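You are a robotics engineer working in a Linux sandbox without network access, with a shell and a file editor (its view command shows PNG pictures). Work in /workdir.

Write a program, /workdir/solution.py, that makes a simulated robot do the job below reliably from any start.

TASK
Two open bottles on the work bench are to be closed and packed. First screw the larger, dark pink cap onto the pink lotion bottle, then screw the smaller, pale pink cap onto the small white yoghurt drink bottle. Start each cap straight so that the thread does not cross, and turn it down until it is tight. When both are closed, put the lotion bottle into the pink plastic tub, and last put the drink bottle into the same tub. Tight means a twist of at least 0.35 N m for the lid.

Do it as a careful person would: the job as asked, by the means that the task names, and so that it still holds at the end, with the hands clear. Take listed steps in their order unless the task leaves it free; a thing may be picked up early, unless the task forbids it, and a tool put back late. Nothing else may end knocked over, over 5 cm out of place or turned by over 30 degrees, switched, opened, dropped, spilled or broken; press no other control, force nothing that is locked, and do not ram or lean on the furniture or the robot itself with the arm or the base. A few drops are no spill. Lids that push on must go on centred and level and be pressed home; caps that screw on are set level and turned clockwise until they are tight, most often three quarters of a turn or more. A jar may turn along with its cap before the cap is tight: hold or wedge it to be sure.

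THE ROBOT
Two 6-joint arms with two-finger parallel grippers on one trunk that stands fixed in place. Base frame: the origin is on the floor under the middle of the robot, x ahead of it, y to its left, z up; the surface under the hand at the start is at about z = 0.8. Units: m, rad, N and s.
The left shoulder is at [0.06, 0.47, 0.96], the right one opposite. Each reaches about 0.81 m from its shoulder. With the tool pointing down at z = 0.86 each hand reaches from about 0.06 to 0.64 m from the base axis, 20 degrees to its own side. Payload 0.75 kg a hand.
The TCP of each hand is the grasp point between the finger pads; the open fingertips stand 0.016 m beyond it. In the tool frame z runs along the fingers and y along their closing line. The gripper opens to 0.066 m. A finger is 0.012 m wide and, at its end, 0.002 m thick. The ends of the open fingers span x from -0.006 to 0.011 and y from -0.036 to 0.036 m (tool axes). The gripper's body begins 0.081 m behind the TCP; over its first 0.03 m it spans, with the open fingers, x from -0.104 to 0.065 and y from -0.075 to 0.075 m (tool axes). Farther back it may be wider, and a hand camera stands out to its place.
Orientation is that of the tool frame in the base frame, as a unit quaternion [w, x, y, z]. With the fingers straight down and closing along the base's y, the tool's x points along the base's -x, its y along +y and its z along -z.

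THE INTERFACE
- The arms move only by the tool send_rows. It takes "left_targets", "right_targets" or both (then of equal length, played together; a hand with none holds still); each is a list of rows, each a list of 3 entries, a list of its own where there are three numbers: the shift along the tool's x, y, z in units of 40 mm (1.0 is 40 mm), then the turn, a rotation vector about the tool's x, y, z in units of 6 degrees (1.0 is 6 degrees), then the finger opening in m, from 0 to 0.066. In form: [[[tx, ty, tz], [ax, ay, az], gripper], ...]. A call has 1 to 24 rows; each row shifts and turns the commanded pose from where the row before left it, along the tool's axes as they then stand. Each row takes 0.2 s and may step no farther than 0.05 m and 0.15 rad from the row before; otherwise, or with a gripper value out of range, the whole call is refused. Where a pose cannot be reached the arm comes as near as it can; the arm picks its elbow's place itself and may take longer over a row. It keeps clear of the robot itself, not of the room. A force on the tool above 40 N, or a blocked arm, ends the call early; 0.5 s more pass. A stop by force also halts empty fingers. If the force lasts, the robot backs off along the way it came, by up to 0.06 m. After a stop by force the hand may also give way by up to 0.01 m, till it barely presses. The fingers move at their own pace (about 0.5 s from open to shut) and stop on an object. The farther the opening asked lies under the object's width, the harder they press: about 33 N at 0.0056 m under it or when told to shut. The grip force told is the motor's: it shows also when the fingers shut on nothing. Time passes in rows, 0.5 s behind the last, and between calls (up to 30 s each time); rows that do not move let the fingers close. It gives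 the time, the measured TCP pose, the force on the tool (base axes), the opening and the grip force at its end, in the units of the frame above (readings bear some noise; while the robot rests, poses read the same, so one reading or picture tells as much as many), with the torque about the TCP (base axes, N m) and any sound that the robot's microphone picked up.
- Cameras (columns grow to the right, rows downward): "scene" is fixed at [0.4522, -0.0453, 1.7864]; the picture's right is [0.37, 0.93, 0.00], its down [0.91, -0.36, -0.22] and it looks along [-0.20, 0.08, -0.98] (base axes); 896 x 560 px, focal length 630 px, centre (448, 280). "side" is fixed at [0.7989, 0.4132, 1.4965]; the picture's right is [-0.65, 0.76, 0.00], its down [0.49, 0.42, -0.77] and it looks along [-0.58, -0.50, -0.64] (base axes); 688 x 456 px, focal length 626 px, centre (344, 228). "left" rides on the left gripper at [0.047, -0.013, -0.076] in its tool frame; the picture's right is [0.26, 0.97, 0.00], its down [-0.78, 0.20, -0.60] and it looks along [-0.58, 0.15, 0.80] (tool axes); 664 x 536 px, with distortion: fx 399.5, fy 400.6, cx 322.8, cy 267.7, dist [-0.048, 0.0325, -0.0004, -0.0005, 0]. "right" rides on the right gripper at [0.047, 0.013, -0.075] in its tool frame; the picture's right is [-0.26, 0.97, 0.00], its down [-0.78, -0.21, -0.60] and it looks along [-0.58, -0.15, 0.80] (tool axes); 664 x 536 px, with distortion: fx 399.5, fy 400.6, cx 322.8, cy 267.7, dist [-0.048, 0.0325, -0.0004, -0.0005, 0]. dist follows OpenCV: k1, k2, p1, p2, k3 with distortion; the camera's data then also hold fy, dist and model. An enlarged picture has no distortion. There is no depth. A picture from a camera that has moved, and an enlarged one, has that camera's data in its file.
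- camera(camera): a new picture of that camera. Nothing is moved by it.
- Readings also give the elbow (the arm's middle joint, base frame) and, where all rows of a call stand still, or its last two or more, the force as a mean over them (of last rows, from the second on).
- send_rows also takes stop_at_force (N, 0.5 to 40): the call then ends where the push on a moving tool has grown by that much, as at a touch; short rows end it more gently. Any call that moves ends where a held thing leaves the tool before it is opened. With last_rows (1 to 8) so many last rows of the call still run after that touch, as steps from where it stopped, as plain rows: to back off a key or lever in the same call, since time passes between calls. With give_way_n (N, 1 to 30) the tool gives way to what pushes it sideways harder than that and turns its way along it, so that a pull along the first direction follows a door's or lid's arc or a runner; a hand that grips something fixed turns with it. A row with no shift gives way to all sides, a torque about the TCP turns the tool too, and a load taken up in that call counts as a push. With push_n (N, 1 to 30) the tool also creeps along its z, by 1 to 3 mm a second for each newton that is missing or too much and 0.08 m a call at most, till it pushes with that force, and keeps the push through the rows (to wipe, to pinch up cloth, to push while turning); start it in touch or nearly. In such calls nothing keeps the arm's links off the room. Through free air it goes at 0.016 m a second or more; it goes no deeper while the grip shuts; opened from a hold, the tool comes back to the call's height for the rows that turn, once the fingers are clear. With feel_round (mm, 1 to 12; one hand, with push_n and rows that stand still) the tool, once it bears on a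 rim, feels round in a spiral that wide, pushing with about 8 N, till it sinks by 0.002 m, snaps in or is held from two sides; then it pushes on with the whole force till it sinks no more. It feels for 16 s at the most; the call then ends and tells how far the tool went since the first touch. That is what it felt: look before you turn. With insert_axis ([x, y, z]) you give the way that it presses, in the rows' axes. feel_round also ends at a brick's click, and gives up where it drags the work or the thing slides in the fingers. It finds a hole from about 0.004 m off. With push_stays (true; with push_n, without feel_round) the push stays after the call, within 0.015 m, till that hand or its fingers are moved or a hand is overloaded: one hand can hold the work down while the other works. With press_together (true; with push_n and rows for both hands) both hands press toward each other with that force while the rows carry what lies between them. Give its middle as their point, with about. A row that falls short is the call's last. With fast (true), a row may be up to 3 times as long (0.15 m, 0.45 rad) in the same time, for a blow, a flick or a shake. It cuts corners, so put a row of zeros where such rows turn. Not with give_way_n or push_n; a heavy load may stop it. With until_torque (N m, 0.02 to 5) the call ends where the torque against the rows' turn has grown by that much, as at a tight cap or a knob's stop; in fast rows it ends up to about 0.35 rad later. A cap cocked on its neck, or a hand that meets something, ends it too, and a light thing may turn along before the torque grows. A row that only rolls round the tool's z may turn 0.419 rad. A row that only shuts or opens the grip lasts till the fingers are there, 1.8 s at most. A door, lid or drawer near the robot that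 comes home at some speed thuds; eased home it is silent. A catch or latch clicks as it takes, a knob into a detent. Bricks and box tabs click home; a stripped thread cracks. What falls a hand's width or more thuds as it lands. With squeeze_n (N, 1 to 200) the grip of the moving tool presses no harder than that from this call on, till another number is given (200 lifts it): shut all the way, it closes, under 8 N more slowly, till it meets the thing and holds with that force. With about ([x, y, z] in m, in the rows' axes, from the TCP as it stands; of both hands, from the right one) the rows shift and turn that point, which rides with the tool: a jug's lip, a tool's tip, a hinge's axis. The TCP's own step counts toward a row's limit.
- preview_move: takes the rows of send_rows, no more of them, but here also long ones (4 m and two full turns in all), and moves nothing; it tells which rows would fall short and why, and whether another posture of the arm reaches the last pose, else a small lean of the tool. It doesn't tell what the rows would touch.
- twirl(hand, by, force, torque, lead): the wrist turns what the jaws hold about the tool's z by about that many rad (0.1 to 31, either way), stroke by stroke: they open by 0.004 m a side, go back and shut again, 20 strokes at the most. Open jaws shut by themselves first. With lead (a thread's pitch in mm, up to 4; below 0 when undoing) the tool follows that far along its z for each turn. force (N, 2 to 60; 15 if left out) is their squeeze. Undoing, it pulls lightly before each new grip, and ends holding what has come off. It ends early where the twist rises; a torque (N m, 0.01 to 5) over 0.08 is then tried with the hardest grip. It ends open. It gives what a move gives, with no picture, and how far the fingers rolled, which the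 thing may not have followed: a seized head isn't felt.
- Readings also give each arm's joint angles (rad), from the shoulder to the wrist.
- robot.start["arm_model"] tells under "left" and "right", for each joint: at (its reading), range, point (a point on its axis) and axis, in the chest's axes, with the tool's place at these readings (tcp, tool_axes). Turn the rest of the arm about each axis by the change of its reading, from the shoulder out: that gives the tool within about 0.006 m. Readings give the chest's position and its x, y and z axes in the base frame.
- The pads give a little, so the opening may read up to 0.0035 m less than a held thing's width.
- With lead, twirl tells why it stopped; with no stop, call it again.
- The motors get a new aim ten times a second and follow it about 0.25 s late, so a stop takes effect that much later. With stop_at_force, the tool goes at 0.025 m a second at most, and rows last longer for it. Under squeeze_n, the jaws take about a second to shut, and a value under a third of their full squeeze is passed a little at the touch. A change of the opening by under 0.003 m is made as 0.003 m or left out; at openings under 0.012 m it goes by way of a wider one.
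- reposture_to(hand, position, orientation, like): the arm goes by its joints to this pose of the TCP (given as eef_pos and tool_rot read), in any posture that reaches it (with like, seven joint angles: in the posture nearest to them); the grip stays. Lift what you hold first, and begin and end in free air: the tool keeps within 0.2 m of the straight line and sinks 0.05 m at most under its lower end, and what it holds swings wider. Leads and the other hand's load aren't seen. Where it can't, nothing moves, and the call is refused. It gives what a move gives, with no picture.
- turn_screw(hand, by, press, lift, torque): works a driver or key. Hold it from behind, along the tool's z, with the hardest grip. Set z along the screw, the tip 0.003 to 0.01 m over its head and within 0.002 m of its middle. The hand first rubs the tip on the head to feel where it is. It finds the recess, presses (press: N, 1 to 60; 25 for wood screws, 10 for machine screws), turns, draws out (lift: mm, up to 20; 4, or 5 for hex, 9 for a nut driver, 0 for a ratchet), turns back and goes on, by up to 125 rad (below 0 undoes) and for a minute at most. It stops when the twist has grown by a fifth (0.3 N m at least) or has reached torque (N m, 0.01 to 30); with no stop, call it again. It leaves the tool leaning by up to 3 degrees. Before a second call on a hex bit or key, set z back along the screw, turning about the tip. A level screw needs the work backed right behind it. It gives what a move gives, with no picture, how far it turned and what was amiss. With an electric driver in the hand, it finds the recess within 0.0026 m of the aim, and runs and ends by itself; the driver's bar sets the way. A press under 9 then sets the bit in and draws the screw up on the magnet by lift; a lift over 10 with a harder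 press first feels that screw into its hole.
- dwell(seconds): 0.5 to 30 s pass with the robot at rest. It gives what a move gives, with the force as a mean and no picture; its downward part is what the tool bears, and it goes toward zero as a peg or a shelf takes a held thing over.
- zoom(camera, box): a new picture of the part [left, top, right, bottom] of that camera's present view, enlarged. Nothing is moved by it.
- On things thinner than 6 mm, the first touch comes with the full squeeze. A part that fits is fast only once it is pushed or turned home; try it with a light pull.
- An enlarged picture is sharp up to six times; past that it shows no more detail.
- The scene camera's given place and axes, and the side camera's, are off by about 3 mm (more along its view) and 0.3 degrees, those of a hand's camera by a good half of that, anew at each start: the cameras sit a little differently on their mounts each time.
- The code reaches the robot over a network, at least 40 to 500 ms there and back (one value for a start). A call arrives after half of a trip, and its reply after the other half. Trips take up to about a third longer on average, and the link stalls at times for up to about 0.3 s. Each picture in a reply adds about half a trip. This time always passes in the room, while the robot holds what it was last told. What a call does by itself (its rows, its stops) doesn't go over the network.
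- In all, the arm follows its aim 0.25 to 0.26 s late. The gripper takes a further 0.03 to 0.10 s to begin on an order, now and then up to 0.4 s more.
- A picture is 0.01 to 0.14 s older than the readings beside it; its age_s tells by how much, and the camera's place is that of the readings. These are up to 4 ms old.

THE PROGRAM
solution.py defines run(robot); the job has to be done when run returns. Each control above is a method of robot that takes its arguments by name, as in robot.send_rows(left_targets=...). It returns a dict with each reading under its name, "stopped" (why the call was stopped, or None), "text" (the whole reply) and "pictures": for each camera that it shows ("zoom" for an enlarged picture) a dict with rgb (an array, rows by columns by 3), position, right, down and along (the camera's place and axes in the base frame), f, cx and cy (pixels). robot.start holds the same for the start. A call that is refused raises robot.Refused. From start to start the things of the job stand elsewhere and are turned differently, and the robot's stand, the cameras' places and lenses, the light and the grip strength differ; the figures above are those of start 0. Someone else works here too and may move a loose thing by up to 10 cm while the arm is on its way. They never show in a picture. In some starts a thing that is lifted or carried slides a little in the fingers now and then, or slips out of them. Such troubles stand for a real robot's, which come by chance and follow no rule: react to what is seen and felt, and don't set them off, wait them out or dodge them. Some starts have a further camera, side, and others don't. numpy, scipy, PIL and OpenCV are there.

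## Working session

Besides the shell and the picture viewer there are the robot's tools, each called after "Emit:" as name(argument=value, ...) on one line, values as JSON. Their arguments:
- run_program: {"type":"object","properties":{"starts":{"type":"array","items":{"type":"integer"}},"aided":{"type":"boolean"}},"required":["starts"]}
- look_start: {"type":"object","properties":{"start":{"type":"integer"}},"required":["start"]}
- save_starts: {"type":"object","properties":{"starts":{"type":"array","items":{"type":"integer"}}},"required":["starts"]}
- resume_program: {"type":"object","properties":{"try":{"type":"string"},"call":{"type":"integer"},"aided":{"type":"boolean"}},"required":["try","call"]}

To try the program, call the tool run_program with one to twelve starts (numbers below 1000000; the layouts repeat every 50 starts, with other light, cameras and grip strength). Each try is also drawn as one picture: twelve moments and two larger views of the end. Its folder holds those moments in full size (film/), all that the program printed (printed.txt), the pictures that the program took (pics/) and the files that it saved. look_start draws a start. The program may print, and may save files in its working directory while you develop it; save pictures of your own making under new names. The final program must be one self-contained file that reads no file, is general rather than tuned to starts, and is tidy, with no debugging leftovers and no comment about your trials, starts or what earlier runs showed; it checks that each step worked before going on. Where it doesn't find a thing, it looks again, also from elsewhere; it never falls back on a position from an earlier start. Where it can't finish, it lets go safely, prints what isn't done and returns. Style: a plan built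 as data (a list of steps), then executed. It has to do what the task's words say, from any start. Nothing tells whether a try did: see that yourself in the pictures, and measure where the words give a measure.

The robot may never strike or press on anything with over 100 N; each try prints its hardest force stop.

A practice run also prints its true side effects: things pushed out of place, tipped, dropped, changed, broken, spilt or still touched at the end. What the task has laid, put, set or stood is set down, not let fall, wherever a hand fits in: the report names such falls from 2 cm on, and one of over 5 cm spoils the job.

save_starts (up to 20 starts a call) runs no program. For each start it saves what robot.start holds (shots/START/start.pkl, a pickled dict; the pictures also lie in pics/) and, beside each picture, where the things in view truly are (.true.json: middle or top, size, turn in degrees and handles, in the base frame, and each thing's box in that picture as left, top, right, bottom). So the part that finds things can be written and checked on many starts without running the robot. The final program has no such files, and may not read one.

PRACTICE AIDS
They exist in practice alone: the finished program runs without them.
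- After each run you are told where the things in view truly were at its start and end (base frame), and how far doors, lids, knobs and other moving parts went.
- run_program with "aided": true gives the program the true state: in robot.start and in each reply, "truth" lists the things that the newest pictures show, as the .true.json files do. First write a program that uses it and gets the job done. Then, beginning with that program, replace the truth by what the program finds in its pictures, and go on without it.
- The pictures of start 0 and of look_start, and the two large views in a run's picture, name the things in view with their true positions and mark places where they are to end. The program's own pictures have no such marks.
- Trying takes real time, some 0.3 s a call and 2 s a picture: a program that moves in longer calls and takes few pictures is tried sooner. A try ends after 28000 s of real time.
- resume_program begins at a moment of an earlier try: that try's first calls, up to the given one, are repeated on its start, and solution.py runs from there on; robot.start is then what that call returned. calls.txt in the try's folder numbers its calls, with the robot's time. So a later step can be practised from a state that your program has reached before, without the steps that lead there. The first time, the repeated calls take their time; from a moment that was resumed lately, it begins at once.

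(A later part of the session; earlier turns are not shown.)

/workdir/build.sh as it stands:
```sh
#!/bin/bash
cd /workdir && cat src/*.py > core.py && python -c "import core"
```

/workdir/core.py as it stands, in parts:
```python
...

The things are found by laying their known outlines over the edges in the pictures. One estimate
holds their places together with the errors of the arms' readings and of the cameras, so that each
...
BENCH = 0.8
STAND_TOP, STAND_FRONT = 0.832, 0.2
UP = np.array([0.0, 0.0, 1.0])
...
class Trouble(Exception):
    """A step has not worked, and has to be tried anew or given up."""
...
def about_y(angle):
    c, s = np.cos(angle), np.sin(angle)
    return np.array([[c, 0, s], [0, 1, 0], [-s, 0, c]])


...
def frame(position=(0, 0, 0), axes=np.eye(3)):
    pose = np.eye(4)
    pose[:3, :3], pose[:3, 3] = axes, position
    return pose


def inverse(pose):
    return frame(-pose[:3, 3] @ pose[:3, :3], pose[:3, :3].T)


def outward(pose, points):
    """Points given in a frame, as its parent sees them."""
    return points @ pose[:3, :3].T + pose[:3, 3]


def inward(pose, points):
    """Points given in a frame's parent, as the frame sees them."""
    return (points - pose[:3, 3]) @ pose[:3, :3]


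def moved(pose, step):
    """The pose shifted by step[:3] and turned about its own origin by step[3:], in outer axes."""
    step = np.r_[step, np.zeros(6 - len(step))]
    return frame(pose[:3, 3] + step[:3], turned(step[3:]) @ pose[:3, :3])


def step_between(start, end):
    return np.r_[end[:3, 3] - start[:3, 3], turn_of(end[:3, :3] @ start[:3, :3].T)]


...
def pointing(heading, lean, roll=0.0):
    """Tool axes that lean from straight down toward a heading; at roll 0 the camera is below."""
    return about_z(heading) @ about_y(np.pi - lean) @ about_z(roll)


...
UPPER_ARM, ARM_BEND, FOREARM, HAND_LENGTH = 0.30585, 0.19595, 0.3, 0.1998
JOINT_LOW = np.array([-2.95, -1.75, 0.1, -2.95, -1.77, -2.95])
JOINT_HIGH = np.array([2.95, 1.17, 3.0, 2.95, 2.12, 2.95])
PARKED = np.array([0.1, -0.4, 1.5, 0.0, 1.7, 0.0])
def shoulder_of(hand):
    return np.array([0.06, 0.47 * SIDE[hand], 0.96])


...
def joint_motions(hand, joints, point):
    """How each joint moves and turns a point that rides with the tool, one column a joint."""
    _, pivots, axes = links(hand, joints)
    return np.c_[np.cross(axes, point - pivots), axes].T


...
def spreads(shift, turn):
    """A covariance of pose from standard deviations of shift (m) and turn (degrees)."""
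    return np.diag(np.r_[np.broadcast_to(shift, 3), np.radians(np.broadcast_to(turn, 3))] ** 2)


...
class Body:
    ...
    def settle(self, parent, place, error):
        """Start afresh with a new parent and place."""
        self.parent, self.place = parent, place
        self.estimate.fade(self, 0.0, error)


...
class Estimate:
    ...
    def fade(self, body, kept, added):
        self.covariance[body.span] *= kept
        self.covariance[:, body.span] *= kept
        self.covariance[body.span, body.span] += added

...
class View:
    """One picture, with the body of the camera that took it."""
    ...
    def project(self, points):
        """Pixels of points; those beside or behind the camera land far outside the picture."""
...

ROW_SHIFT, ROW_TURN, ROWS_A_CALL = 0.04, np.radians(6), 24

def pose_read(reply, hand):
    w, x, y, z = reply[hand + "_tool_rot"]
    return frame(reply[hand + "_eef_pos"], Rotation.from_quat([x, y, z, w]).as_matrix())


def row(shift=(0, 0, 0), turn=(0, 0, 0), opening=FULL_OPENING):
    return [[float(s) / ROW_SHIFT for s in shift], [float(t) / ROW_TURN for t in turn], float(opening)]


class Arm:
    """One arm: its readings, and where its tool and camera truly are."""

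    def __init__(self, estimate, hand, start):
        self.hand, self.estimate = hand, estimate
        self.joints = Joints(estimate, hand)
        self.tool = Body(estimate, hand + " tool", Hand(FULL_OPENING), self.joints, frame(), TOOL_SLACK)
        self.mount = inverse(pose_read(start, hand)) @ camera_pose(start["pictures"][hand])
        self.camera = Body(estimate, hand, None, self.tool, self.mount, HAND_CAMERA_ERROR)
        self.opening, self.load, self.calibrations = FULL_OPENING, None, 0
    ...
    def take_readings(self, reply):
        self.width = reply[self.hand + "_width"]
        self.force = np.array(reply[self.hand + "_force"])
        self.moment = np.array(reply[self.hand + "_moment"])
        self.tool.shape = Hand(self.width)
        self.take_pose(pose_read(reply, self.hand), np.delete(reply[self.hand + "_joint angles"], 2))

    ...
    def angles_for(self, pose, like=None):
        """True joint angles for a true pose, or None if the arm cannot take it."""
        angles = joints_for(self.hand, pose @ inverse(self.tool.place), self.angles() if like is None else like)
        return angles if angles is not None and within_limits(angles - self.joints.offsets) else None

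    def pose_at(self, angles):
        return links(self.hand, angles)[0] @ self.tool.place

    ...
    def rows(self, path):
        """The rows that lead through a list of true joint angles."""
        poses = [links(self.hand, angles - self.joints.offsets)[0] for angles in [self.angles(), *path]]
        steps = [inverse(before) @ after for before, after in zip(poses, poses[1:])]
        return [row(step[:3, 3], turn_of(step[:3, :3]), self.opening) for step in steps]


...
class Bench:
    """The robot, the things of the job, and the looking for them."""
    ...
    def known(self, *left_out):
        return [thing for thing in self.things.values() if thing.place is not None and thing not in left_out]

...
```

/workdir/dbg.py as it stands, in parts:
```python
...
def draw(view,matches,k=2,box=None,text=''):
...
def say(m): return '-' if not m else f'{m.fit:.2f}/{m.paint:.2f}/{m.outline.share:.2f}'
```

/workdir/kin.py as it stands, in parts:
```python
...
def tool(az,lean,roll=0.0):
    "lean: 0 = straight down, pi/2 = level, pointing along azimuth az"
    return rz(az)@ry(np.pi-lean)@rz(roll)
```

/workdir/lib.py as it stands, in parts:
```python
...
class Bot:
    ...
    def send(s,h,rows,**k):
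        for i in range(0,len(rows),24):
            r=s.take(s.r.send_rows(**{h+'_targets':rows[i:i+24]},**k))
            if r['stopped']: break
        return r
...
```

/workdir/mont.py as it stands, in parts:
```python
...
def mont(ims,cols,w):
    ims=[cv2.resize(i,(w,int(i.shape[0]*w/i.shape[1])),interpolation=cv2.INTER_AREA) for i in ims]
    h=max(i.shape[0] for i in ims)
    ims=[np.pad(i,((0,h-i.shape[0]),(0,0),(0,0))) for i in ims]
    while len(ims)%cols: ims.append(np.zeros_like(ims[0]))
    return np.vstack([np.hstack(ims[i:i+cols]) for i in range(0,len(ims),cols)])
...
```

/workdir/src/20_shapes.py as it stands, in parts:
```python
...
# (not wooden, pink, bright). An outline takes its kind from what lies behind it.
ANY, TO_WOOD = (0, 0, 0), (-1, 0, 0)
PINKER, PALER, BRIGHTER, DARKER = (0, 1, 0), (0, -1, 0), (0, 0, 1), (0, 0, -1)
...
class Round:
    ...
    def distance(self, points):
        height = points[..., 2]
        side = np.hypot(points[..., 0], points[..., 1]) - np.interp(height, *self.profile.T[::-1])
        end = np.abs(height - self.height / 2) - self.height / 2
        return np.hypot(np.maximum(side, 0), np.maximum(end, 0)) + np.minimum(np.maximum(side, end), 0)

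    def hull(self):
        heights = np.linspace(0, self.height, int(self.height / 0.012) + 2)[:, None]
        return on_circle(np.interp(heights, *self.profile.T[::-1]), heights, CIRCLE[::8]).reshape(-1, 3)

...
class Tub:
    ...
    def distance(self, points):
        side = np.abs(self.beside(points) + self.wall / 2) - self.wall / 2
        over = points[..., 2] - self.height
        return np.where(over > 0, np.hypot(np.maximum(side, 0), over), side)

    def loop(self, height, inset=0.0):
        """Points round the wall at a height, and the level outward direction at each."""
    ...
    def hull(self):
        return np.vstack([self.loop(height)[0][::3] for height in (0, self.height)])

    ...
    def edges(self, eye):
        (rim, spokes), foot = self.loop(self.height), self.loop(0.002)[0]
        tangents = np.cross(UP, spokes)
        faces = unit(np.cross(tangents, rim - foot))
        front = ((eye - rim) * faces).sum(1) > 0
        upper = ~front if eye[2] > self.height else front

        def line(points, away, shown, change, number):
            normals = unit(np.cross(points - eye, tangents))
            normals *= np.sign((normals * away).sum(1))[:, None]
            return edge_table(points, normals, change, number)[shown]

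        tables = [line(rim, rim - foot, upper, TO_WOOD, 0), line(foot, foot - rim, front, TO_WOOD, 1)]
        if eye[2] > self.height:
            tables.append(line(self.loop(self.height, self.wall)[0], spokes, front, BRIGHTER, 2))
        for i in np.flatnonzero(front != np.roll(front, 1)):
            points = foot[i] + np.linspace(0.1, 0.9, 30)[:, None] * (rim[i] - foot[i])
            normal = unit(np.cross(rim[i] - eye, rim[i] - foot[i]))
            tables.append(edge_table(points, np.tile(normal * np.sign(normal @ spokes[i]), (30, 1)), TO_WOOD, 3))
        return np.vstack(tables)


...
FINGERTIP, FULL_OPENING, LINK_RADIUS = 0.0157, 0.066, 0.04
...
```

View /workdir/v/m.png

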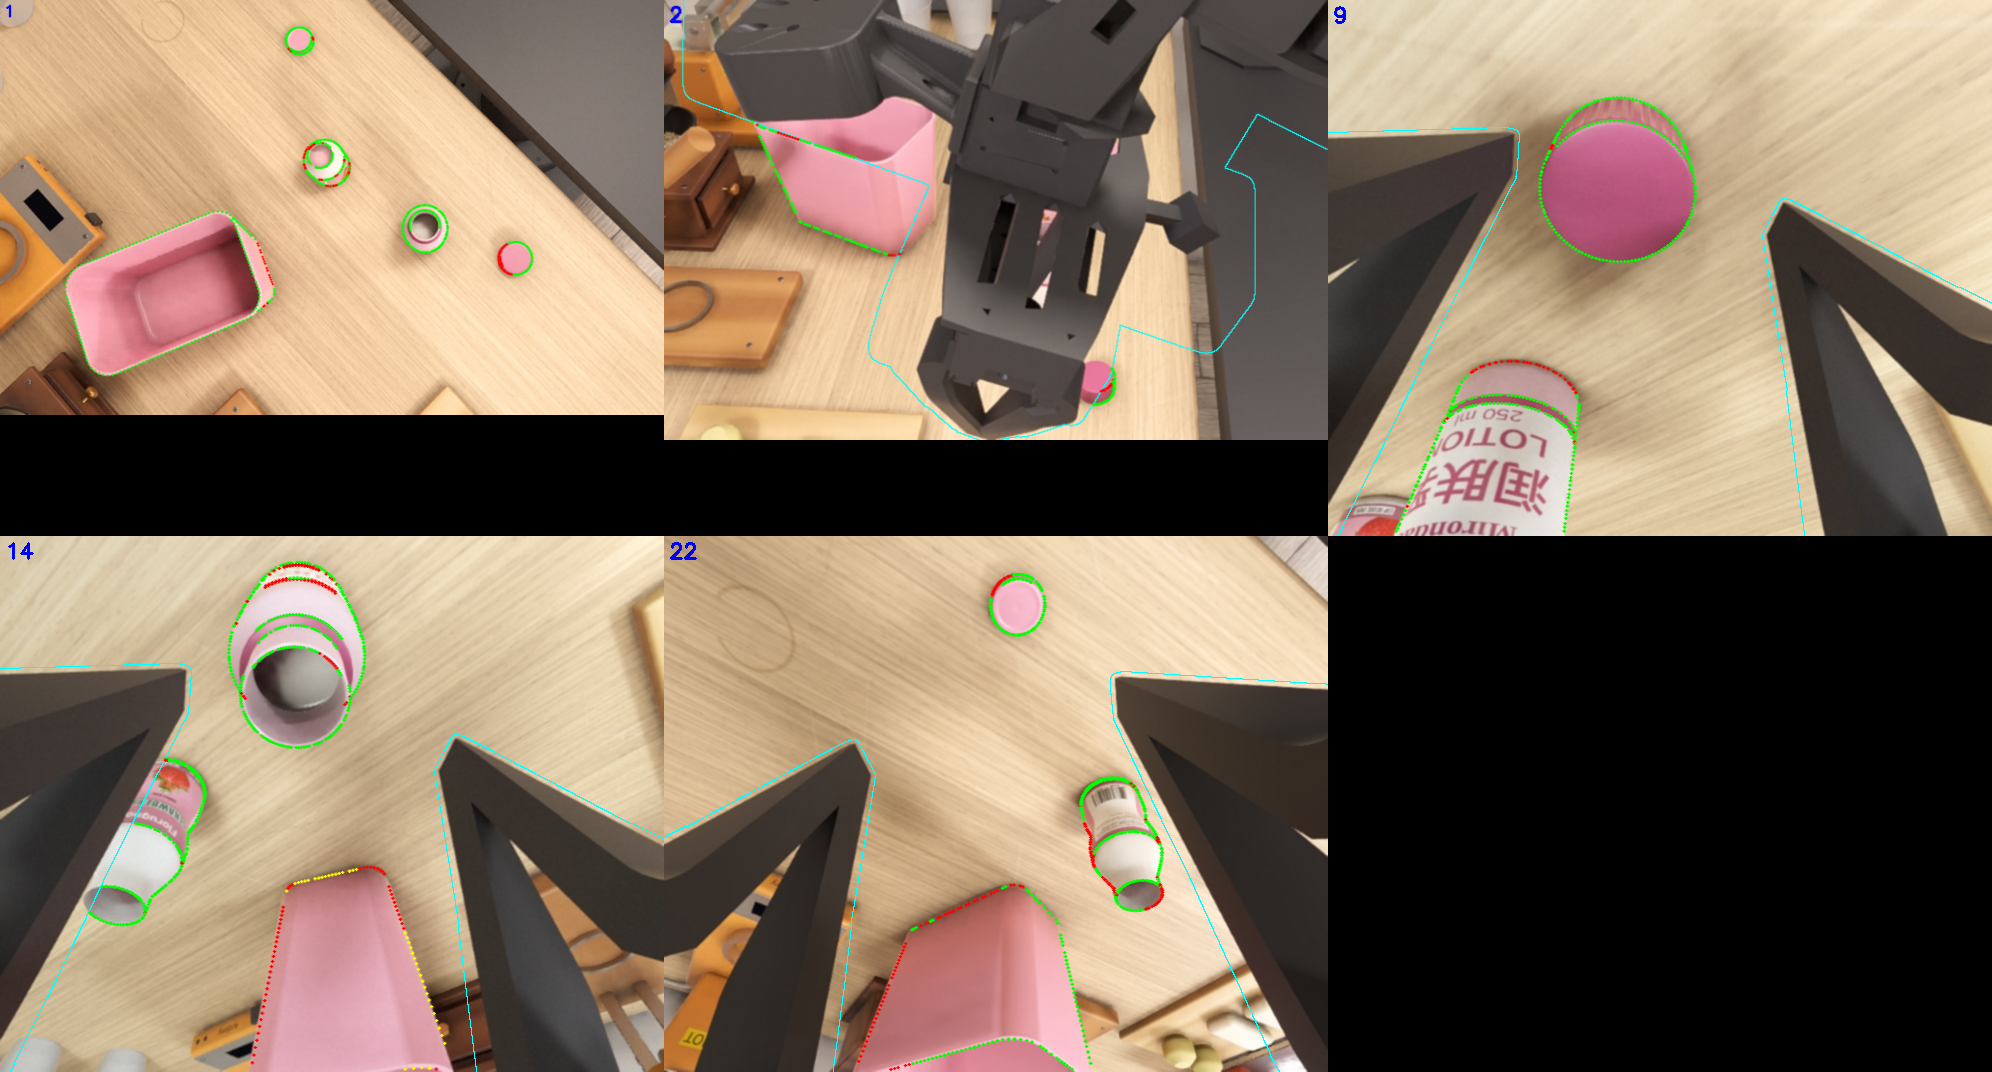

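```bash
cd /workdir && head -12 runs/007_start12/calls.txt | cut -c1-220; python - <<'EOF'
s=open('src/20_shapes.py').read()
s=s.replace("ANY, TO_WOOD = (0, 0, 0), (-1, 0, 0)","ANY, TO_WOOD = (0, 0, 0), (-0.6, -1, 0)")
s=s.replace('self.loop(0.002)[0]\n','self.loop(0.002, 0.0, 0.019)[0]\n') if False else s
open('src/20_shapes.py','w').write(s)
EOF
cat > src/70_motion.py <<'EOF'
    # ------------------------------------------------------------ looking

    def look(self, arm):
        """Take a picture with a hand's camera and find the known things in it."""
        return self.follow_all(self.view_of(arm.hand, self.robot.camera(camera=arm.hand)["pictures"][arm.hand]))

    def zoom(self, name, points):
        """A view from a fixed camera that is enlarged round some points; None if it does not show them."""
        whole = View(self.fixed[name], self.cameras[name], self.wood[name])
        pixels = whole.project(points)
        low, high = np.maximum(pixels.min(0), 0), np.minimum(pixels.max(0), whole.size)
        if np.any(high - low < 12):
            return None
        return self.view_of(name, self.robot.zoom(camera=name, box=[int(v) for v in (*low, *high)])["pictures"]["zoom"])

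    # ------------------------------------------------------------ room to move

    def clearance(self, arm, angles, ignored=(), hand=None, other_arm=True):
        """The least distance of an arm with its load, at these joint angles, from all that is known."""
        pose, bones = arm.pose_at(angles), arm.bones(angles)
        body = (hand or arm.tool.shape).hull()
        ground = outward(pose, body)
        least = (ground[:, 2] - np.where(ground[:, 0] < STAND_FRONT, STAND_TOP, BENCH)).min()
        carried = [thing for thing in self.known() if self.carrier(thing) is arm]
        points = np.vstack([ground] + [outward(pose @ inverse(arm.pose()) @ thing.pose(), thing.shape.hull())
                                       for thing in carried])
        radii = np.r_[np.zeros(len(points)), np.full(16, LINK_RADIUS)]
        points = np.vstack([points, np.linspace(bones[2], bones[3], 16)])
        obstacles = [thing for thing in self.known(*ignored, *carried)]
        for thing in obstacles:
            local = inward(thing.pose(), points)
            near = np.hypot(local[:, 0], local[:, 1]) < thing.shape.radius + 0.08
            least = (thing.shape.distance(local[near]) - radii[near]).min(initial=least)
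        if other_arm:
            other = self.other(arm)
            local = inward(other.pose(), points)
            near = np.linalg.norm(local + 0.1 * UP, axis=1) < 0.22
            least = (other.tool.shape.distance(local[near]) - radii[near]).min(initial=least)
            start, end = other.bones(other.angles())[2:]
            along = np.clip((points - start) @ (end - start) / FOREARM**2, 0, 1)[:, None]
            least = min(least, (np.linalg.norm(points - start - along * (end - start), axis=1) - radii).min() - LINK_RADIUS)
        return least

    def other(self, arm):
        return next(other for other in self.arms.values() if other is not arm)

    def carrier(self, thing):
        """The arm that a thing rides on, if any."""
        while thing.parent is not None and thing in self.things.values():
            thing = thing.parent
        return next((arm for arm in self.arms.values() if arm.tool is thing), None)

    # ------------------------------------------------------------ moving

    def take(self, reply):
        for arm in self.arms.values():
            arm.take_readings(reply)
        return reply

    def send(self, arm, rows, **options):
        for first in range(0, len(rows), ROWS_A_CALL):
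            reply = self.take(self.robot.send_rows(**{arm.hand + "_targets": rows[first:first + ROWS_A_CALL]}, **options))
            if reply["stopped"]:
                break
        return reply

    def set_fingers(self, arm, opening, **options):
        arm.opening = float(np.clip(opening, 0, FULL_OPENING))
        return self.send(arm, [row(opening=arm.opening)], **options)

    def straight_path(self, arm, goal, speed, like=None):
        """True joint angles, row by row, that take the tool straight to a pose; None if out of reach."""
        angles = arm.angles() if like is None else like
        start = arm.pose_at(angles)
        step, path = step_between(start, goal), []
        for share in eased(max(np.linalg.norm(step[:3]), 0.25 * np.linalg.norm(step[3:])) / (speed * ROW_TIME)):
            angles = arm.angles_for(moved(start, share * step), angles)
            if angles is None:
                return None
            path.append(angles)
        return path

    def slide(self, arm, goal, speed=0.08, **options):
        """Move the tool straight to a pose."""
        path = self.straight_path(arm, goal, speed)
        if path is None:
            raise Trouble(f"the {arm.hand} arm does not reach that far")
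        return self.send(arm, arm.rows(path), **options)

    def reach(self, arm, goal, speed=0.08, within=0.0007):
        """Move straight to a pose, and make up for what the soft joints leave undone."""
        for _ in range(4):
            if self.slide(arm, goal, speed)["stopped"]:
                raise Trouble(f"the {arm.hand} arm was stopped on its way")
            miss = step_between(arm.pose(), goal)
            if max(np.linalg.norm(miss[:3]), 0.06 * np.linalg.norm(miss[3:])) < within:
                break

    def route(self, arm, goal):
        """True joint angles, row by row, that lead through free air to the goal angles."""
        start = arm.angles()
        lift = np.array([0, -1, 0, 0, 1, 0])
        detours = [[start + first * lift, goal + last * lift] for first, last in
                   sorted(itertools.product((0, 0.1, 0.2, 0.35, 0.5), repeat=2), key=sum)]
        detours += [[start + first * lift, PARKED, goal + last * lift] for first, last in
                    sorted(itertools.product((0, 0.2, 0.4), repeat=2), key=sum)]
        at_ends = self.clearance(arm, start) - 0.002, self.clearance(arm, goal) - 0.002
        for margin, vias in itertools.product((0.035, 0.02, 0.01), detours):
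            corners, path = [start, *np.clip(vias, JOINT_LOW, JOINT_HIGH), goal], []
            for a, b in zip(corners, corners[1:]):
                travel = np.linalg.norm(joint_motions(arm.hand, (a + b) / 2, arm.pose_at(a)[:3, 3]) @ (b - a)
                                        * np.repeat((1, 0.3), 3))
                count = max(travel / 0.03, np.abs(b - a) @ (1, 1, 1, 1, 1, 1) / 0.22) * (travel > 1e-4)
                path += [a + share * (b - a) for share in eased(count)] if count else []
            places = np.array([arm.pose_at(angles)[:3, 3] for angles in [start, *path, goal]])
            wanted = np.min([at_ends[i] + 0.25 * np.linalg.norm(places[1:-1] - places[i], axis=1) for i in (0, -1)], 0)
            if all(self.clearance(arm, angles) > min(margin, least) for angles, least in zip(path, wanted)):
                return path
        raise Trouble(f"no free way for the {arm.hand} arm")

    def travel(self, arm, goal):
        """Go through free air to the goal angles."""
        for _ in range(4):
            path = self.route(arm, goal)
            if path:
                self.send(arm, arm.rows(path))
            if np.abs(step_between(arm.pose(), arm.pose_at(goal)) * np.repeat((1, 0.15), 3)).max() < 0.012:
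                return
        raise Trouble(f"the {arm.hand} arm does not get where it should")


EOF
python - <<'EOF'
s=open('/workdir/src/50_arm.py').read()
s=s.replace("ROW_SHIFT, ROW_TURN, ROWS_A_CALL = 0.04, np.radians(6), 24","ROW_SHIFT, ROW_TURN, ROW_TIME, ROWS_A_CALL = 0.04, np.radians(6), 0.2, 24")
s=s.replace('''class Arm:
''','''def eased(length):
    """Shares of a way, row by row, that is so many full rows long, with a gentle start and end."""
    count = int(np.ceil(length)) + (2 if length > 1 else 0)
    paces = np.minimum(np.minimum(np.arange(count) + 1, count - np.arange(count)), 2)
    return np.cumsum(paces) / paces.sum() if count > 1 else np.ones(1)


class Arm:
''')
open('/workdir/src/50_arm.py','w').write(s)
s=open('/workdir/src/60_world.py').read()
open('/workdir/src/60_world.py','w').write(s.rstrip('\n')+'\n\n')
EOF
./build.sh
cat > dev.py <<'EOF'
"dev harness: counts calls, keeps overlays and checkpoints"
import core, pickle, os, cv2, time, traceback
from dbg import *
class Rec:
    def __init__(s,robot,n=0):
        s._r=robot; s.start=robot.start; s.Refused=robot.Refused; s.n=n; s.truth=robot.start.get('truth'); s.last=robot.start; s.pics=[]; s.verbose=False
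    def __getattr__(s,name):
        f=getattr(s._r,name)
        def call(**k):
            r=f(**k); s.n+=1
            if r.get('truth'): s.truth=r['truth']
            if 'left_eef_pos' in r: s.last=r
            if r.get('stopped'): print(f'  [{s.n}] STOP',r['stopped'])
            extra=[l for l in r.get('text','').split('\n') if l and not l.startswith(('left_','right_','time_s','chest','left joints','right joints'))]
            if extra and name not in('camera','zoom'): print(f'  [{s.n}] TEXT',' | '.join(extra)[:400])
            return r
        return call
def watch(rec):
    os.makedirs('ov',exist_ok=True)
    fa=core.Bench.follow_all; vo=core.Bench.view_of; se=core.Bench.search
    def view_of(b,name,pic):
        v=vo(b,name,pic); v.tag=f'{rec.n:03d}_{name}'; v.M={}; return v
    def note(v,M):
        v.M.update(M); cv2.imwrite(f'ov/{v.tag}.jpg',draw(v,v.M.values(),1,text=v.tag))
    def follow_all(b,v,*a,**k):
        M=fa(b,v,*a,**k); note(v,M); print(f'  {v.tag}',' '.join(f'{t.name[:3]}:{say(m)}' for t,m in M.items())); return M
    def search(b,v,t,*a,**k):
        m=se(b,v,t,*a,**k); note(v,{t:m}); print(f'  {v.tag} search {t.name} {say(m)}',t.pose()[:3,3]*1000 if m else ''); return m
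    core.Bench.view_of=view_of; core.Bench.follow_all=follow_all; core.Bench.search=search
def save(b,name,extra=None):
    r=b.robot; b.robot=None; pickle.dump((b,r.n,extra),open(f'ck_{name}.pkl','wb')); b.robot=r; print(f'CHECKPOINT {name} call {r.n}')
def load(robot,run,name):
    b,n,extra=pickle.load(open(glob.glob(f'/workdir/runs/{run}*/ck_{name}.pkl')[0],'rb')); b.robot=Rec(robot,n); watch(b.robot); return b,extra
def fresh(robot):
    rec=Rec(robot); watch(rec); return core.Bench(rec)
def err(a,b): s=step_between(b,a); return np.r_[s[:3]*1000,np.degrees(s[3:])]
def truth(b,*names):
    for t in b.robot.truth or []:
        if any(n in t['name'] for n in names) and 'centre' in t: print('   TRUE',{k:v for k,v in t.items() if k not in('box',)})
EOF
cat > ov.py <<'EOF'
import sys,glob,cv2
from mont import mont
run=sorted(glob.glob(f'runs/{sys.argv[1]}*'))[0]
fs=sorted(glob.glob(run+'/ov/*.jpg'))
if sys.argv[2]!='all': want=eval(sys.argv[2]); fs=[f for f in fs if int(f.split('/')[-1][:3]) in want]
cv2.imwrite('v/m.png',mont([cv2.imread(f) for f in fs],int(sys.argv[3]),int(sys.argv[4])))
EOF
cat > solution.py <<'EOF'
import sys; sys.path.insert(0,'/workdir')
from dev import *
def servo(b,arm,goal,n=3,tag=''):
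    for i in range(n):
        b.reach(arm,goal()); e0=err(arm.pose(),goal()); b.look(arm); e=err(arm.pose(),goal()); print(tag,'before',e0,'after look',e)
        if np.linalg.norm(e[:3])<1 and np.linalg.norm(e[3:])<0.8: break
def run(robot):
    b=fresh(robot); L,R=b.arms['left'],b.arms['right']; T=b.things
    for a in (L,R): b.travel(a,PARKED)
    v=b.zoom('scene',np.array([(x,y,z) for x in (0.22,0.7) for y in (-0.3,0.3) for z in (0.8,0.9)]))
    for t in T.values(): b.search(v,t)
    cap,bot=T['large cap'],T['lotion bottle']
    # right hand looks from above first
    p=bot.pose()[:3,3]; az=np.arctan2(*(p-shoulder_of('right'))[1::-1])
    b.travel(R,R.angles_for(frame(p+[-0.06,-0.12,0.2],pointing(az,0.3)))); b.look(R)
    def hold(back,up):
        ax=pointing(az,np.radians(80)); return frame(bot.pose()[:3,3]+UP*(0.066+up)-ax[:,2]*(0.005+back),ax)
    b.travel(R,R.angles_for(hold(0.06,0.025))); b.look(R)
    servo(b,R,lambda:hold(0.045,0),tag='hold')
    servo(b,R,lambda:hold(0,0),tag='hold0')
    print(b.set_fingers(R,0)['text']); R.load=bot
    b.estimate.fade(bot,1,spreads((0.001,0.001,0.0003),(0.7,0.7,0)))
    b.look(R); truth(b,'lotion'); print(err(bot.pose(),frame()))
    p=cap.pose()[:3,3]; az=np.arctan2(*(p-shoulder_of('left'))[1::-1])
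    def over(up): ax=pointing(az,0,-0.6); return frame(cap.pose()[:3,3]+UP*(FINGERTIP+0.005+up)-ax[:,0]*0.0005,ax)
    b.travel(L,L.angles_for(over(0.12))); b.look(L)
    b.set_fingers(L,0.056)
    servo(b,L,lambda:over(0.03),tag='cap')
    servo(b,L,lambda:over(0),tag='cap0')
    print(b.set_fingers(L,0)['text']); L.load=cap
    cap.settle(L.tool,inverse(L.pose())@cap.pose(),spreads(0.001,1.5)); print(err(cap.place,frame((0,0,0),about_y(np.pi)))[:3],np.degrees(cap.place[:2,2]))
    b.look(L); print(cap.place[:3,3]*1000,np.degrees(cap.place[:2,2]))
    b.slide(L,moved(L.pose(),UP*0.14)); b.look(L); print(cap.place[:3,3]*1000,np.degrees(cap.place[:2,2]))
    save(b,'lifted')
EOF
```

```text
1 5.5 s send_rows
2 10.6 s send_rows
3 11.6 s send_rows
4 12.0 s camera
5 13.4 s send_rows
6 13.8 s camera
7 15.0 s send_rows
8 15.3 s camera
9 16.8 s send_rows
10 17.1 s camera
11 18.6 s send_rows
12 18.9 s camera
```

Emit:
run_program(starts=[0], aided=true)

```text
start 0: the program ran to its end; ended at 80 s after 71 calls; force stops 0; side effects: lotion is still touched; lotion/cap is still touched; picture: runs/008_start0/film.png
truly, at the start (base frame, m): lotion bottle middle [0.367, 0.138, 0.858], turned 14.0 degrees; yoghurt drink middle [0.375, -0.056, 0.851], turned 66.0 degrees; pink strainer tub top [0.534, -0.083, 0.804], turned 171.0 degrees; lid middle [0.3, 0.18, 0.81], turned -90.0 degrees; lid middle [0.3, -0.2, 0.805], turned -90.0 degrees; pink strainer tub middle [0.534, -0.083, 0.876], turned 171.0 degrees; stiff noodle dough bar middle [0.5, 0.31, 0.821], turned -86.0 degrees
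truly, at the end (base frame, m): lotion bottle middle [0.368, 0.139, 0.86], turned 15.0 degrees; yoghurt drink middle [0.375, -0.056, 0.851], turned 66.0 degrees; pink strainer tub top [0.534, -0.083, 0.804], turned 171.0 degrees; lid middle [0.297, 0.176, 0.947], turned -92.0 degrees; stiff noodle dough bar middle [0.5, 0.31, 0.821], turned -86.0 degrees; stiff noodle dough bar middle [0.555, 0.31, 0.821], turned -91.0 degrees; pastry board middle [0.57, 0.305, 0.806], turned -90.0 degrees; pink strainer tub middle [0.534, -0.083, 0.876], turned 171.0 degrees; chilled bean paste portion middle [0.63, 0.28, 0.828], turned -90.0 degrees; chilled bean paste portion middle [0.63, 0.33, 0.828], turned -90.0 degrees; lid middle [0.3, -0.2, 0.805], turned -90.0 degrees; cake press lever middle [0.726, 0.12, 0.977], turned to -0.0 degrees (shut 0.0, open 44.0); mung bean cake press middle [0.755, 0.12, 0.85], turned -90.0 degrees; cup sealer power switch middle [0.627, -0.205, 0.817], turned to -10.0 degrees (shut -10.0, open 10.0)
truly, parts that move: noodle press crank turns from 0 (shut) to 360 (open) degrees: 0 at the start, 0 to 0 on the way, 0 at the end; cup sealer power switch turns from -10 (shut) to 10 (open) degrees: -10 at the start, -10 to -10 on the way, -10 at the end; cake press lever turns from 0 (shut) to 44 (open) degrees: -0 at the start, -0 to -0 on the way, -0 at the end; pastry tool drawer slides from 0 (shut) to 328 (open) mm: 0 at the start, 0 to 0 on the way, 0 at the end
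-8.5, 0.4]
right_mean force: [-4.87, -8.59, -0.79]
right_moment: [0.41, -0.23, -0.02]
right_width: 0.048
right_grip_force: 33.3
right_joint angles: [1.086, 0.855, 0.0, 1.484, 0.01, -0.546, 0.051]
right_elbow: [0.184, -0.2352, 1.1122]
right joints allow a turn about the tool's z of: [2.967, -3.142]
chest position: [-0.0001, -0.0, 0.9597]
chest axes: [[1.0, 0.0, 0.0], [0.0, 1.0, 0.0], [0.0, 0.0, 1.0]]
  039_right lot:0.77/0.99/0.65
   TRUE {'name': 'lotion bottle', 'centre': [0.366, 0.139, 0.859], 'size': [0.05, 0.05, 0.116], 'yaw': 14.0, 'tilt': 0, 'foot_top_z': [0.8, 0.917]}
[365.69 140.3  800.19  -0.06   0.14  -2.1 ]
  041_left lar:0.92/0.87/1.00 lot:0.58/0.96/0.73
  047_left lar:0.94/0.96/1.00 lot:0.77/1.00/0.20
cap before [ -4.58   7.13 -15.55   2.16   1.58   0.33] after look [ -5.49   6.27 -16.82   2.75   1.68   0.8 ]
  052_left lar:0.99/0.94/1.00 lot:0.28/0.78/0.28
cap before [ 0.    0.17  0.36 -0.1   0.03 -0.02] after look [ 0.36 -0.27  0.62 -0.12 -0.09 -0.  ]
  057_left lar:0.93/0.94/1.00 lot:0.71/1.00/0.24
cap0 before [-1.83 -2.3   0.67 -0.25  0.15 -0.49] after look [-2.5  -2.42 -0.24 -0.06  0.37 -0.21]
  062_left lar:0.83/0.96/1.00 lot:0.78/1.00/0.18
cap0 before [ 1.9   4.56 -3.94  0.56  0.13 -0.03] after look [ 2.17  4.19 -4.07  0.61  0.13  0.33]
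  067_left lar:0.94/0.95/0.90 lot:0.62/1.00/0.25
cap0 before [-4.66 -5.82 -0.56 -0.68  0.18 -0.62] after look [-4.44 -6.57 -0.39 -0.93 -0.   -0.82]
time_s: 77.2
left_eef_pos: [0.2986, 0.181, 0.8201]
left_tool_rot: [-0.014, 0.159, 0.987, -0.003]
left_force: [2.8, -4.4, -0.1]
left_mean force: [2.74, -4.85, -1.87]
left_moment: [-0.19, -0.06, 0.07]
left_width: 0.0357
left_grip_force: 32.4
left_joint angles: [0.867, 0.344, 0.0, 1.97, 0.031, 0.846, 0.527]
left_elbow: [0.161, 0.3498, 1.2221]
right_eef_pos: [0.3781, 0.1274, 0.8611]
right_tool_rot: [0.528, -0.38, 0.681, 0.336]
right_force: [0.6, -0.6, -4.6]
right_mean force: [0.64, -0.33, -3.78]
right_moment: [-0.24, 0.09, 0.07]
right_width: 0.0478
right_grip_force: 32.2
right_joint angles: [1.084, 0.855, 0.0, 1.48, 0.012, -0.546, 0.047]
right_elbow: [0.1841, -0.2361, 1.1121]
left joints allow a turn about the tool's z of: [3.491, -2.443]
chest position: [-0.0001, -0.0, 0.9597]
chest axes: [[1.0, 0.0, 0.0], [0.0, 1.0, 0.0], [0.0, 0.0, 1.0]]
[-1.74  7.36 20.69] [-0.33 -0.84]
  069_left lar:0.08/0.91/0.80 lot:0.66/1.00/0.17
[-1.74  7.36 20.69] [-0.33 -0.84]
  071_left lar:0.08/0.91/0.80 lot:0.68/0.83/0.31
[-1.74  7.36 20.69] [-0.33 -0.84]
CHECKPOINT lifted call 71
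```

```bash
cd /workdir && grep -v -E "^(left|right|chest|time_s)" runs/008_start0/printed.txt | head -40 | cut -c1-200
```

```text
  003_scene search tub 1.00/0.99/0.79 [532.24 -82.68 800.  ]
  003_scene search lotion bottle 0.58/0.96/1.00 [363.29 139.04 800.  ]
  003_scene search drink bottle 0.98/0.97/1.00 [373.15 -55.08 799.99]
  003_scene search large cap 0.76/0.79/1.00 [296.02 182.66 799.99]
  003_scene search small cap 0.90/0.93/1.00 [ 295.64 -198.04  799.99]
  005_right lot:0.74/0.94/1.00 lar:0.83/0.51/0.61 dri:0.85/1.00/0.17 tub:0.77/1.00/0.15
  007_right lot:0.69/1.00/0.47
  012_right lot:0.71/1.00/0.65
hold before [-0.88  1.28  0.77  0.11 -0.14  0.23] after look [ 0.39  2.13  0.57  0.13 -0.48  0.28]
  017_right lot:0.74/1.00/0.72
hold before [-1.96  0.65 -3.84 -0.67 -0.1   0.74] after look [-0.79  1.26 -3.47 -0.57 -0.25  0.71]
  022_right lot:0.72/0.99/0.74
hold before [-1.65 -1.07 -4.1  -0.44 -0.03  0.41] after look [-0.51 -0.46 -4.23 -0.43 -0.17  0.4 ]
  027_right lot:0.77/0.99/0.69
hold0 before [ 0.48  0.19 -1.51  0.05  0.06 -0.23] after look [ 1.54 -0.12 -1.28  0.02  0.07 -0.27]
  032_right lot:0.80/0.99/0.76
hold0 before [-0.3  -1.35 -4.11 -0.54  0.4  -0.05] after look [ 1.01 -0.98 -4.17 -0.58  0.36 -0.1 ]
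  037_right lot:0.76/0.99/0.75
hold0 before [-0.37 -0.67 -3.2  -0.71 -0.14 -0.19] after look [ 0.75 -0.45 -3.25 -0.73 -0.14 -0.23]
  039_right lot:0.77/0.99/0.65
   TRUE {'name': 'lotion bottle', 'centre': [0.366, 0.139, 0.859], 'size': [0.05, 0.05, 0.116], 'yaw': 14.0, 'tilt': 0, 'foot_top_z': [0.8, 0.917]}
[365.69 140.3  800.19  -0.06   0.14  -2.1 ]
  041_left lar:0.92/0.87/1.00 lot:0.58/0.96/0.73
  047_left lar:0.94/0.96/1.00 lot:0.77/1.00/0.20
cap before [ -4.58   7.13 -15.55   2.16   1.58   0.33] after look [ -5.49   6.27 -16.82   2.75   1.68   0.8 ]
  052_left lar:0.99/0.94/1.00 lot:0.28/0.78/0.28
cap before [ 0.    0.17  0.36 -0.1   0.03 -0.02] after look [ 0.36 -0.27  0.62 -0.12 -0.09 -0.  ]
  057_left lar:0.93/0.94/1.00 lot:0.71/1.00/0.24
cap0 before [-1.83 -2.3   0.67 -0.25  0.15 -0.49] after look [-2.5  -2.42 -0.24 -0.06  0.37 -0.21]
  062_left lar:0.83/0.96/1.00 lot:0.78/1.00/0.18
cap0 before [ 1.9   4.56 -3.94  0.56  0.13 -0.03] after look [ 2.17  4.19 -4.07  0.61  0.13  0.33]
  067_left lar:0.94/0.95/0.90 lot:0.62/1.00/0.25
cap0 before [-4.66 -5.82 -0.56 -0.68  0.18 -0.62] after look [-4.44 -6.57 -0.39 -0.93 -0.   -0.82]
[-1.74  7.36 20.69] [-0.33 -0.84]
  069_left lar:0.08/0.91/0.80 lot:0.66/1.00/0.17
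[-1.74  7.36 20.69] [-0.33 -0.84]
  071_left lar:0.08/0.91/0.80 lot:0.68/0.83/0.31
[-1.74  7.36 20.69] [-0.33 -0.84]
CHECKPOINT lifted call 71
```

```bash
cd /workdir && python - <<'EOF'
s=open('dev.py').read()
s=s.replace("if l and not l.startswith(('left_','right_','time_s','chest','left joints','right joints'))","if l and not l.startswith(('left_','right_','time_s','chest','left joints','right joints'))")
open('dev.py','w').write(s)
EOF
cat > solution.py <<'EOF'
import sys; sys.path.insert(0,'/workdir')
from dev import *
def run(robot):
    b=fresh(robot); L,R=b.arms['left'],b.arms['right']
    b.travel(R,PARKED)
    goal=frame((0.3,0.3,0.88),pointing(-0.6,0,-0.6))
    def rd(): return pose_read(b.robot.last,'left')
    b.travel(L,L.angles_for(goal)); cmd=goal.copy()
    def show(tag): print(f'{tag:28s} t={b.robot.last["time_s"]:.1f} read-goal',err(rd(),goal),' read-cmd',err(rd(),cmd),'F',L.force)
    def dwell(s=1): b.take(b.robot.dwell(seconds=s)); show('  dwell')
    def step(d,n=1,z=0):
        nonlocal cmd
        d=np.array(d)/1000; cmd=moved(cmd,d)
        b.send(L,[row(rd()[:3,:3].T@d/n)]*n+[row()]*z); show(f'step {d*1000} n{n} z{z}')
    show('arrive'); dwell(); dwell(2); step((0,0,0)); step((0,0,0),1,4); dwell()
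    for i in range(4): step((0,0,1)); 
    dwell()
    for i in range(4): step((0,0,-1)); 
    dwell()
    step((0,0,-30),4); dwell(); dwell()
    for i in range(4): step((0,1,0)); 
    dwell()
    step((0,-5,0)); dwell(); step((0,5,0)); dwell(); step((0,-5,0),1,3); dwell(); step((5,0,0),5); dwell()
    step((0,0,30),12); dwell(); step((0,0,-30),12,4); dwell()
EOF
```

```text
(no output)
```

Emit:
run_program(starts=[0])

```text
start 0: the program ran to its end; ended at 55 s after 37 calls; force stops 0; side effects: none; picture: runs/009_start0/film.png
truly, at the start (base frame, m): lotion bottle middle [0.367, 0.138, 0.858], turned 14.0 degrees; yoghurt drink middle [0.375, -0.056, 0.851], turned 66.0 degrees; pink strainer tub top [0.534, -0.083, 0.804], turned 171.0 degrees; lid middle [0.3, 0.18, 0.81], turned -90.0 degrees; lid middle [0.3, -0.2, 0.805], turned -90.0 degrees; pink strainer tub middle [0.534, -0.083, 0.876], turned 171.0 degrees; stiff noodle dough bar middle [0.5, 0.31, 0.821], turned -86.0 degrees
truly, at the end (base frame, m): lotion bottle middle [0.367, 0.138, 0.858], turned 14.0 degrees; yoghurt drink middle [0.375, -0.056, 0.851], turned 66.0 degrees; pink strainer tub top [0.534, -0.083, 0.804], turned 171.0 degrees; lid middle [0.3, 0.18, 0.81], turned -90.0 degrees; stiff noodle dough bar middle [0.5, 0.31, 0.821], turned -86.0 degrees; pastry tool drawer middle [0.396, 0.378, 0.667], slid to 0.0 (shut 0.0, open 0.328); stiff noodle dough bar middle [0.555, 0.31, 0.821], turned -91.0 degrees; pastry board middle [0.57, 0.305, 0.806], turned -90.0 degrees; chilled bean paste portion middle [0.63, 0.28, 0.828], turned -90.0 degrees; chilled bean paste portion middle [0.63, 0.33, 0.828], turned -90.0 degrees; noodle press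 crank middle [0.67, 0.464, 0.915], turned to 0.0 degrees (shut 0.0, open 360.0); takeaway cup middle [0.53, -0.49, 0.848], turned -90.0 degrees; noodle press middle [0.645, 0.5, 0.875], turned -90.0 degrees; pink strainer tub middle [0.534, -0.083, 0.876], turned 171.0 degrees; sauce dish middle [0.32, -0.65, 0.812], turned -90.0 degrees
truly, parts that move: pastry tool drawer slides from 0 (shut) to 328 (open) mm: 0 at the start, 0 to 0 on the way, 0 at the end; noodle press crank turns from 0 (shut) to 360 (open) degrees: 0 at the start, 0 to 0 on the way, 0 at the end
1. 0.] n1 z0        t=31.6 read-goal [  1.    -2.6  -25.8   -0.8   -0.46  -0.  ]  read-cmd [ 1.   -4.6   4.2  -0.8  -0.46 -0.  ] F [ 2.5 -2.8  6. ]
step [0. 1. 0.] n1 z0        t=32.4 read-goal [  1.6   -1.2  -26.1   -0.69  -0.46  -0.  ]  read-cmd [ 1.6  -4.2   3.9  -0.69 -0.46 -0.  ] F [ 1.2 -3.   4. ]
step [0. 1. 0.] n1 z0        t=33.1 read-goal [  1.5   -0.7  -26.4   -0.69  -0.46  -0.  ]  read-cmd [ 1.5  -4.7   3.6  -0.69 -0.46 -0.  ] F [ 4.2 -3.   5.1]
  dwell                      t=34.7 read-goal [  1.3   -0.5  -26.7   -0.69  -0.34  -0.  ]  read-cmd [ 1.3  -4.5   3.3  -0.69 -0.34 -0.  ] F [ 3.9 -2.2  3.2]
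step [ 0. -5.  0.] n1 z0     t=35.5 read-goal [ -0.5   -2.4  -27.2   -0.57  -0.23  -0.11]  read-cmd [-0.5  -1.4   2.8  -0.57 -0.23 -0.11] F [-4.   4.1  3.6]
  dwell                      t=37.1 read-goal [ -0.5   -2.6  -27.3   -0.57  -0.23  -0.11]  read-cmd [-0.5  -1.6   2.7  -0.57 -0.23 -0.11] F [-2.7  3.8  3.7]
step [0. 5. 0.] n1 z0        t=37.9 read-goal [  0.6   -0.6  -27.6   -0.57  -0.23  -0.  ]  read-cmd [ 0.6  -4.6   2.4  -0.57 -0.23 -0.  ] F [ 6.2 -4.9  3. ]
  dwell                      t=39.4 read-goal [  0.3   -0.2  -27.9   -0.46  -0.11  -0.  ]  read-cmd [ 0.3  -4.2   2.1  -0.46 -0.11 -0.  ] F [ 4.  -4.3  3.5]
step [ 0. -5.  0.] n1 z3     t=40.8 read-goal [ -1.6   -2.   -27.8   -0.46  -0.11  -0.11]  read-cmd [-1.6  -1.    2.2  -0.46 -0.11 -0.11] F [-7.   5.9 -0.2]
  dwell                      t=42.4 read-goal [ -1.3   -2.3  -27.6   -0.46  -0.11  -0.11]  read-cmd [-1.3  -1.3   2.4  -0.46 -0.11 -0.11] F [-6.   5.2  0.1]
step [5. 0. 0.] n5 z0        t=43.9 read-goal [  1.6   -2.3  -28.6   -0.46   0.    -0.  ]  read-cmd [-3.4  -1.3   1.4  -0.46  0.   -0.  ] F [-11.4   7.4   0. ]
  dwell                      t=45.5 read-goal [  2.1   -2.6  -28.3   -0.46  -0.11  -0.  ]  read-cmd [-2.9  -1.6   1.7  -0.46 -0.11 -0.  ] F [-9.2  6.1  0.7]
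step [ 0.  0. 30.] n12 z0    t=48.5 read-goal [ 0.3  -0.4  -6.9   0.34  1.03 -0.  ]  read-cmd [-4.7   0.6  -6.9   0.34  1.03 -0.  ] F [ -3.1   1.1 -10.6]
  dwell                      t=50.0 read-goal [ 0.7  -0.9  -6.3   0.34  1.03 -0.  ]  read-cmd [-4.3   0.1  -6.3   0.34  1.03 -0.  ] F [ -1.8   0.7 -10. ]
step [  0.   0. -30.] n12 z4 t=53.8 read-goal [  7.    -4.7  -25.2   -0.92  -0.57   0.11]  read-cmd [ 2.   -3.7   4.8  -0.92 -0.57  0.11] F [ 2.8 -1.6  6.1]
  dwell                      t=55.4 read-goal [  6.6   -4.4  -25.5   -0.8   -0.46   0.11]  read-cmd [ 1.6  -3.4   4.5  -0.8  -0.46  0.11] F [ 2.1 -0.9  6.5]
```

```bash
cd /workdir && head -24 runs/009_start0/printed.txt | cut -c1-200
```

```text
arrive                       t=8.1 read-goal [-0.9  -2.3  -3.2   0.    0.57 -0.  ]  read-cmd [-0.9  -2.3  -3.2   0.    0.57 -0.  ] F [11.3 -9.6 -3.1]
  dwell                      t=9.7 read-goal [-1.9  -1.3  -3.5   0.    0.57 -0.  ]  read-cmd [-1.9  -1.3  -3.5   0.    0.57 -0.  ] F [ 9.9 -8.9 -1.7]
  dwell                      t=12.2 read-goal [-2.2  -0.9  -3.6   0.    0.57  0.11]  read-cmd [-2.2  -0.9  -3.6   0.    0.57  0.11] F [ 8.6 -7.1 -2. ]
step [0. 0. 0.] n1 z0        t=13.0 read-goal [-2.3  -0.8  -3.6   0.    0.57  0.11]  read-cmd [-2.3  -0.8  -3.6   0.    0.57  0.11] F [ 8.9 -6.2 -2.2]
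step [0. 0. 0.] n1 z4        t=14.6 read-goal [-2.5  -0.4  -3.8   0.    0.57  0.11]  read-cmd [-2.5  -0.4  -3.8   0.    0.57  0.11] F [ 6.9 -6.1 -2.3]
  dwell                      t=16.1 read-goal [-2.6  -0.2  -3.8   0.    0.57  0.11]  read-cmd [-2.6  -0.2  -3.8   0.    0.57  0.11] F [ 7.1 -5.6 -2.9]
step [0. 0. 1.] n1 z0        t=16.9 read-goal [-2.6  -0.2  -3.8   0.    0.57  0.11]  read-cmd [-2.6  -0.2  -4.8   0.    0.57  0.11] F [ 5.  -3.  -6.7]
step [0. 0. 1.] n1 z0        t=17.7 read-goal [-3.    0.   -3.6   0.11  0.8   0.11]  read-cmd [-3.    0.   -5.6   0.11  0.8   0.11] F [ 3.2 -1.9 -7.5]
step [0. 0. 1.] n1 z0        t=18.5 read-goal [-3.5   0.3  -3.1   0.23  0.92  0.11]  read-cmd [-3.5   0.3  -6.1   0.23  0.92  0.11] F [ 1.1 -0.6 -9.5]
step [0. 0. 1.] n1 z0        t=19.2 read-goal [-3.7   0.5  -2.9   0.23  1.03  0.11]  read-cmd [-3.7   0.5  -6.9   0.23  1.03  0.11] F [-1.1 -0.8 -9. ]
  dwell                      t=20.8 read-goal [-3.6   0.2  -2.2   0.23  0.92  0.11]  read-cmd [-3.6   0.2  -6.2   0.23  0.92  0.11] F [ 2.5 -2.  -8.7]
step [ 0.  0. -1.] n1 z0     t=21.6 read-goal [-3.4   0.1  -2.    0.23  0.92  0.11]  read-cmd [-3.4   0.1  -5.    0.23  0.92  0.11] F [ 2.6 -2.7 -7.7]
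step [ 0.  0. -1.] n1 z0     t=22.4 read-goal [-3.3   0.1  -1.8   0.11  0.92  0.11]  read-cmd [-3.3   0.1  -3.8   0.11  0.92  0.11] F [ 4.2 -3.6 -5. ]
step [ 0.  0. -1.] n1 z0     t=23.1 read-goal [-3.1  -0.1  -1.7   0.11  0.8   0.11]  read-cmd [-3.1  -0.1  -2.7   0.11  0.8   0.11] F [ 4.  -3.1 -3.6]
step [ 0.  0. -1.] n1 z0     t=23.9 read-goal [-2.   -0.8  -1.6  -0.11  0.46  0.11]  read-cmd [-2.   -0.8  -1.6  -0.11  0.46  0.11] F [ 2.8 -3.3 -0.4]
  dwell                      t=25.5 read-goal [-1.9  -0.8  -1.6  -0.23  0.46  0.11]  read-cmd [-1.9  -0.8  -1.6  -0.23  0.46  0.11] F [ 2.6 -3.3 -1.4]
step [  0.   0. -30.] n4 z0  t=26.9 read-goal [  2.1   -3.4  -24.3   -0.92  -0.57   0.11]  read-cmd [ 2.1  -3.4   5.7  -0.92 -0.57  0.11] F [ 1.4 -2.5  7. ]
  dwell                      t=28.5 read-goal [  1.7   -3.2  -24.8   -0.8   -0.46   0.11]  read-cmd [ 1.7  -3.2   5.2  -0.8  -0.46  0.11] F [ 2.1 -0.9  6.3]
  dwell                      t=30.0 read-goal [  1.4   -2.9  -25.    -0.8   -0.46   0.11]  read-cmd [ 1.4  -2.9   5.   -0.8  -0.46  0.11] F [ 1.6 -1.1  6.3]
step [0. 1. 0.] n1 z0        t=30.8 read-goal [  1.3   -2.8  -25.1   -0.8   -0.46   0.11]  read-cmd [ 1.3  -3.8   4.9  -0.8  -0.46  0.11] F [ 0.4 -1.8  6. ]
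step [0. 1. 0.] n1 z0        t=31.6 read-goal [  1.    -2.6  -25.8   -0.8   -0.46  -0.  ]  read-cmd [ 1.   -4.6   4.2  -0.8  -0.46 -0.  ] F [ 2.5 -2.8  6. ]
step [0. 1. 0.] n1 z0        t=32.4 read-goal [  1.6   -1.2  -26.1   -0.69  -0.46  -0.  ]  read-cmd [ 1.6  -4.2   3.9  -0.69 -0.46 -0.  ] F [ 1.2 -3.   4. ]
step [0. 1. 0.] n1 z0        t=33.1 read-goal [  1.5   -0.7  -26.4   -0.69  -0.46  -0.  ]  read-cmd [ 1.5  -4.7   3.6  -0.69 -0.46 -0.  ] F [ 4.2 -3.   5.1]
  dwell                      t=34.7 read-goal [  1.3   -0.5  -26.7   -0.69  -0.34  -0.  ]  read-cmd [ 1.3  -4.5   3.3  -0.69 -0.34 -0.  ] F [ 3.9 -2.2  3.2]
```

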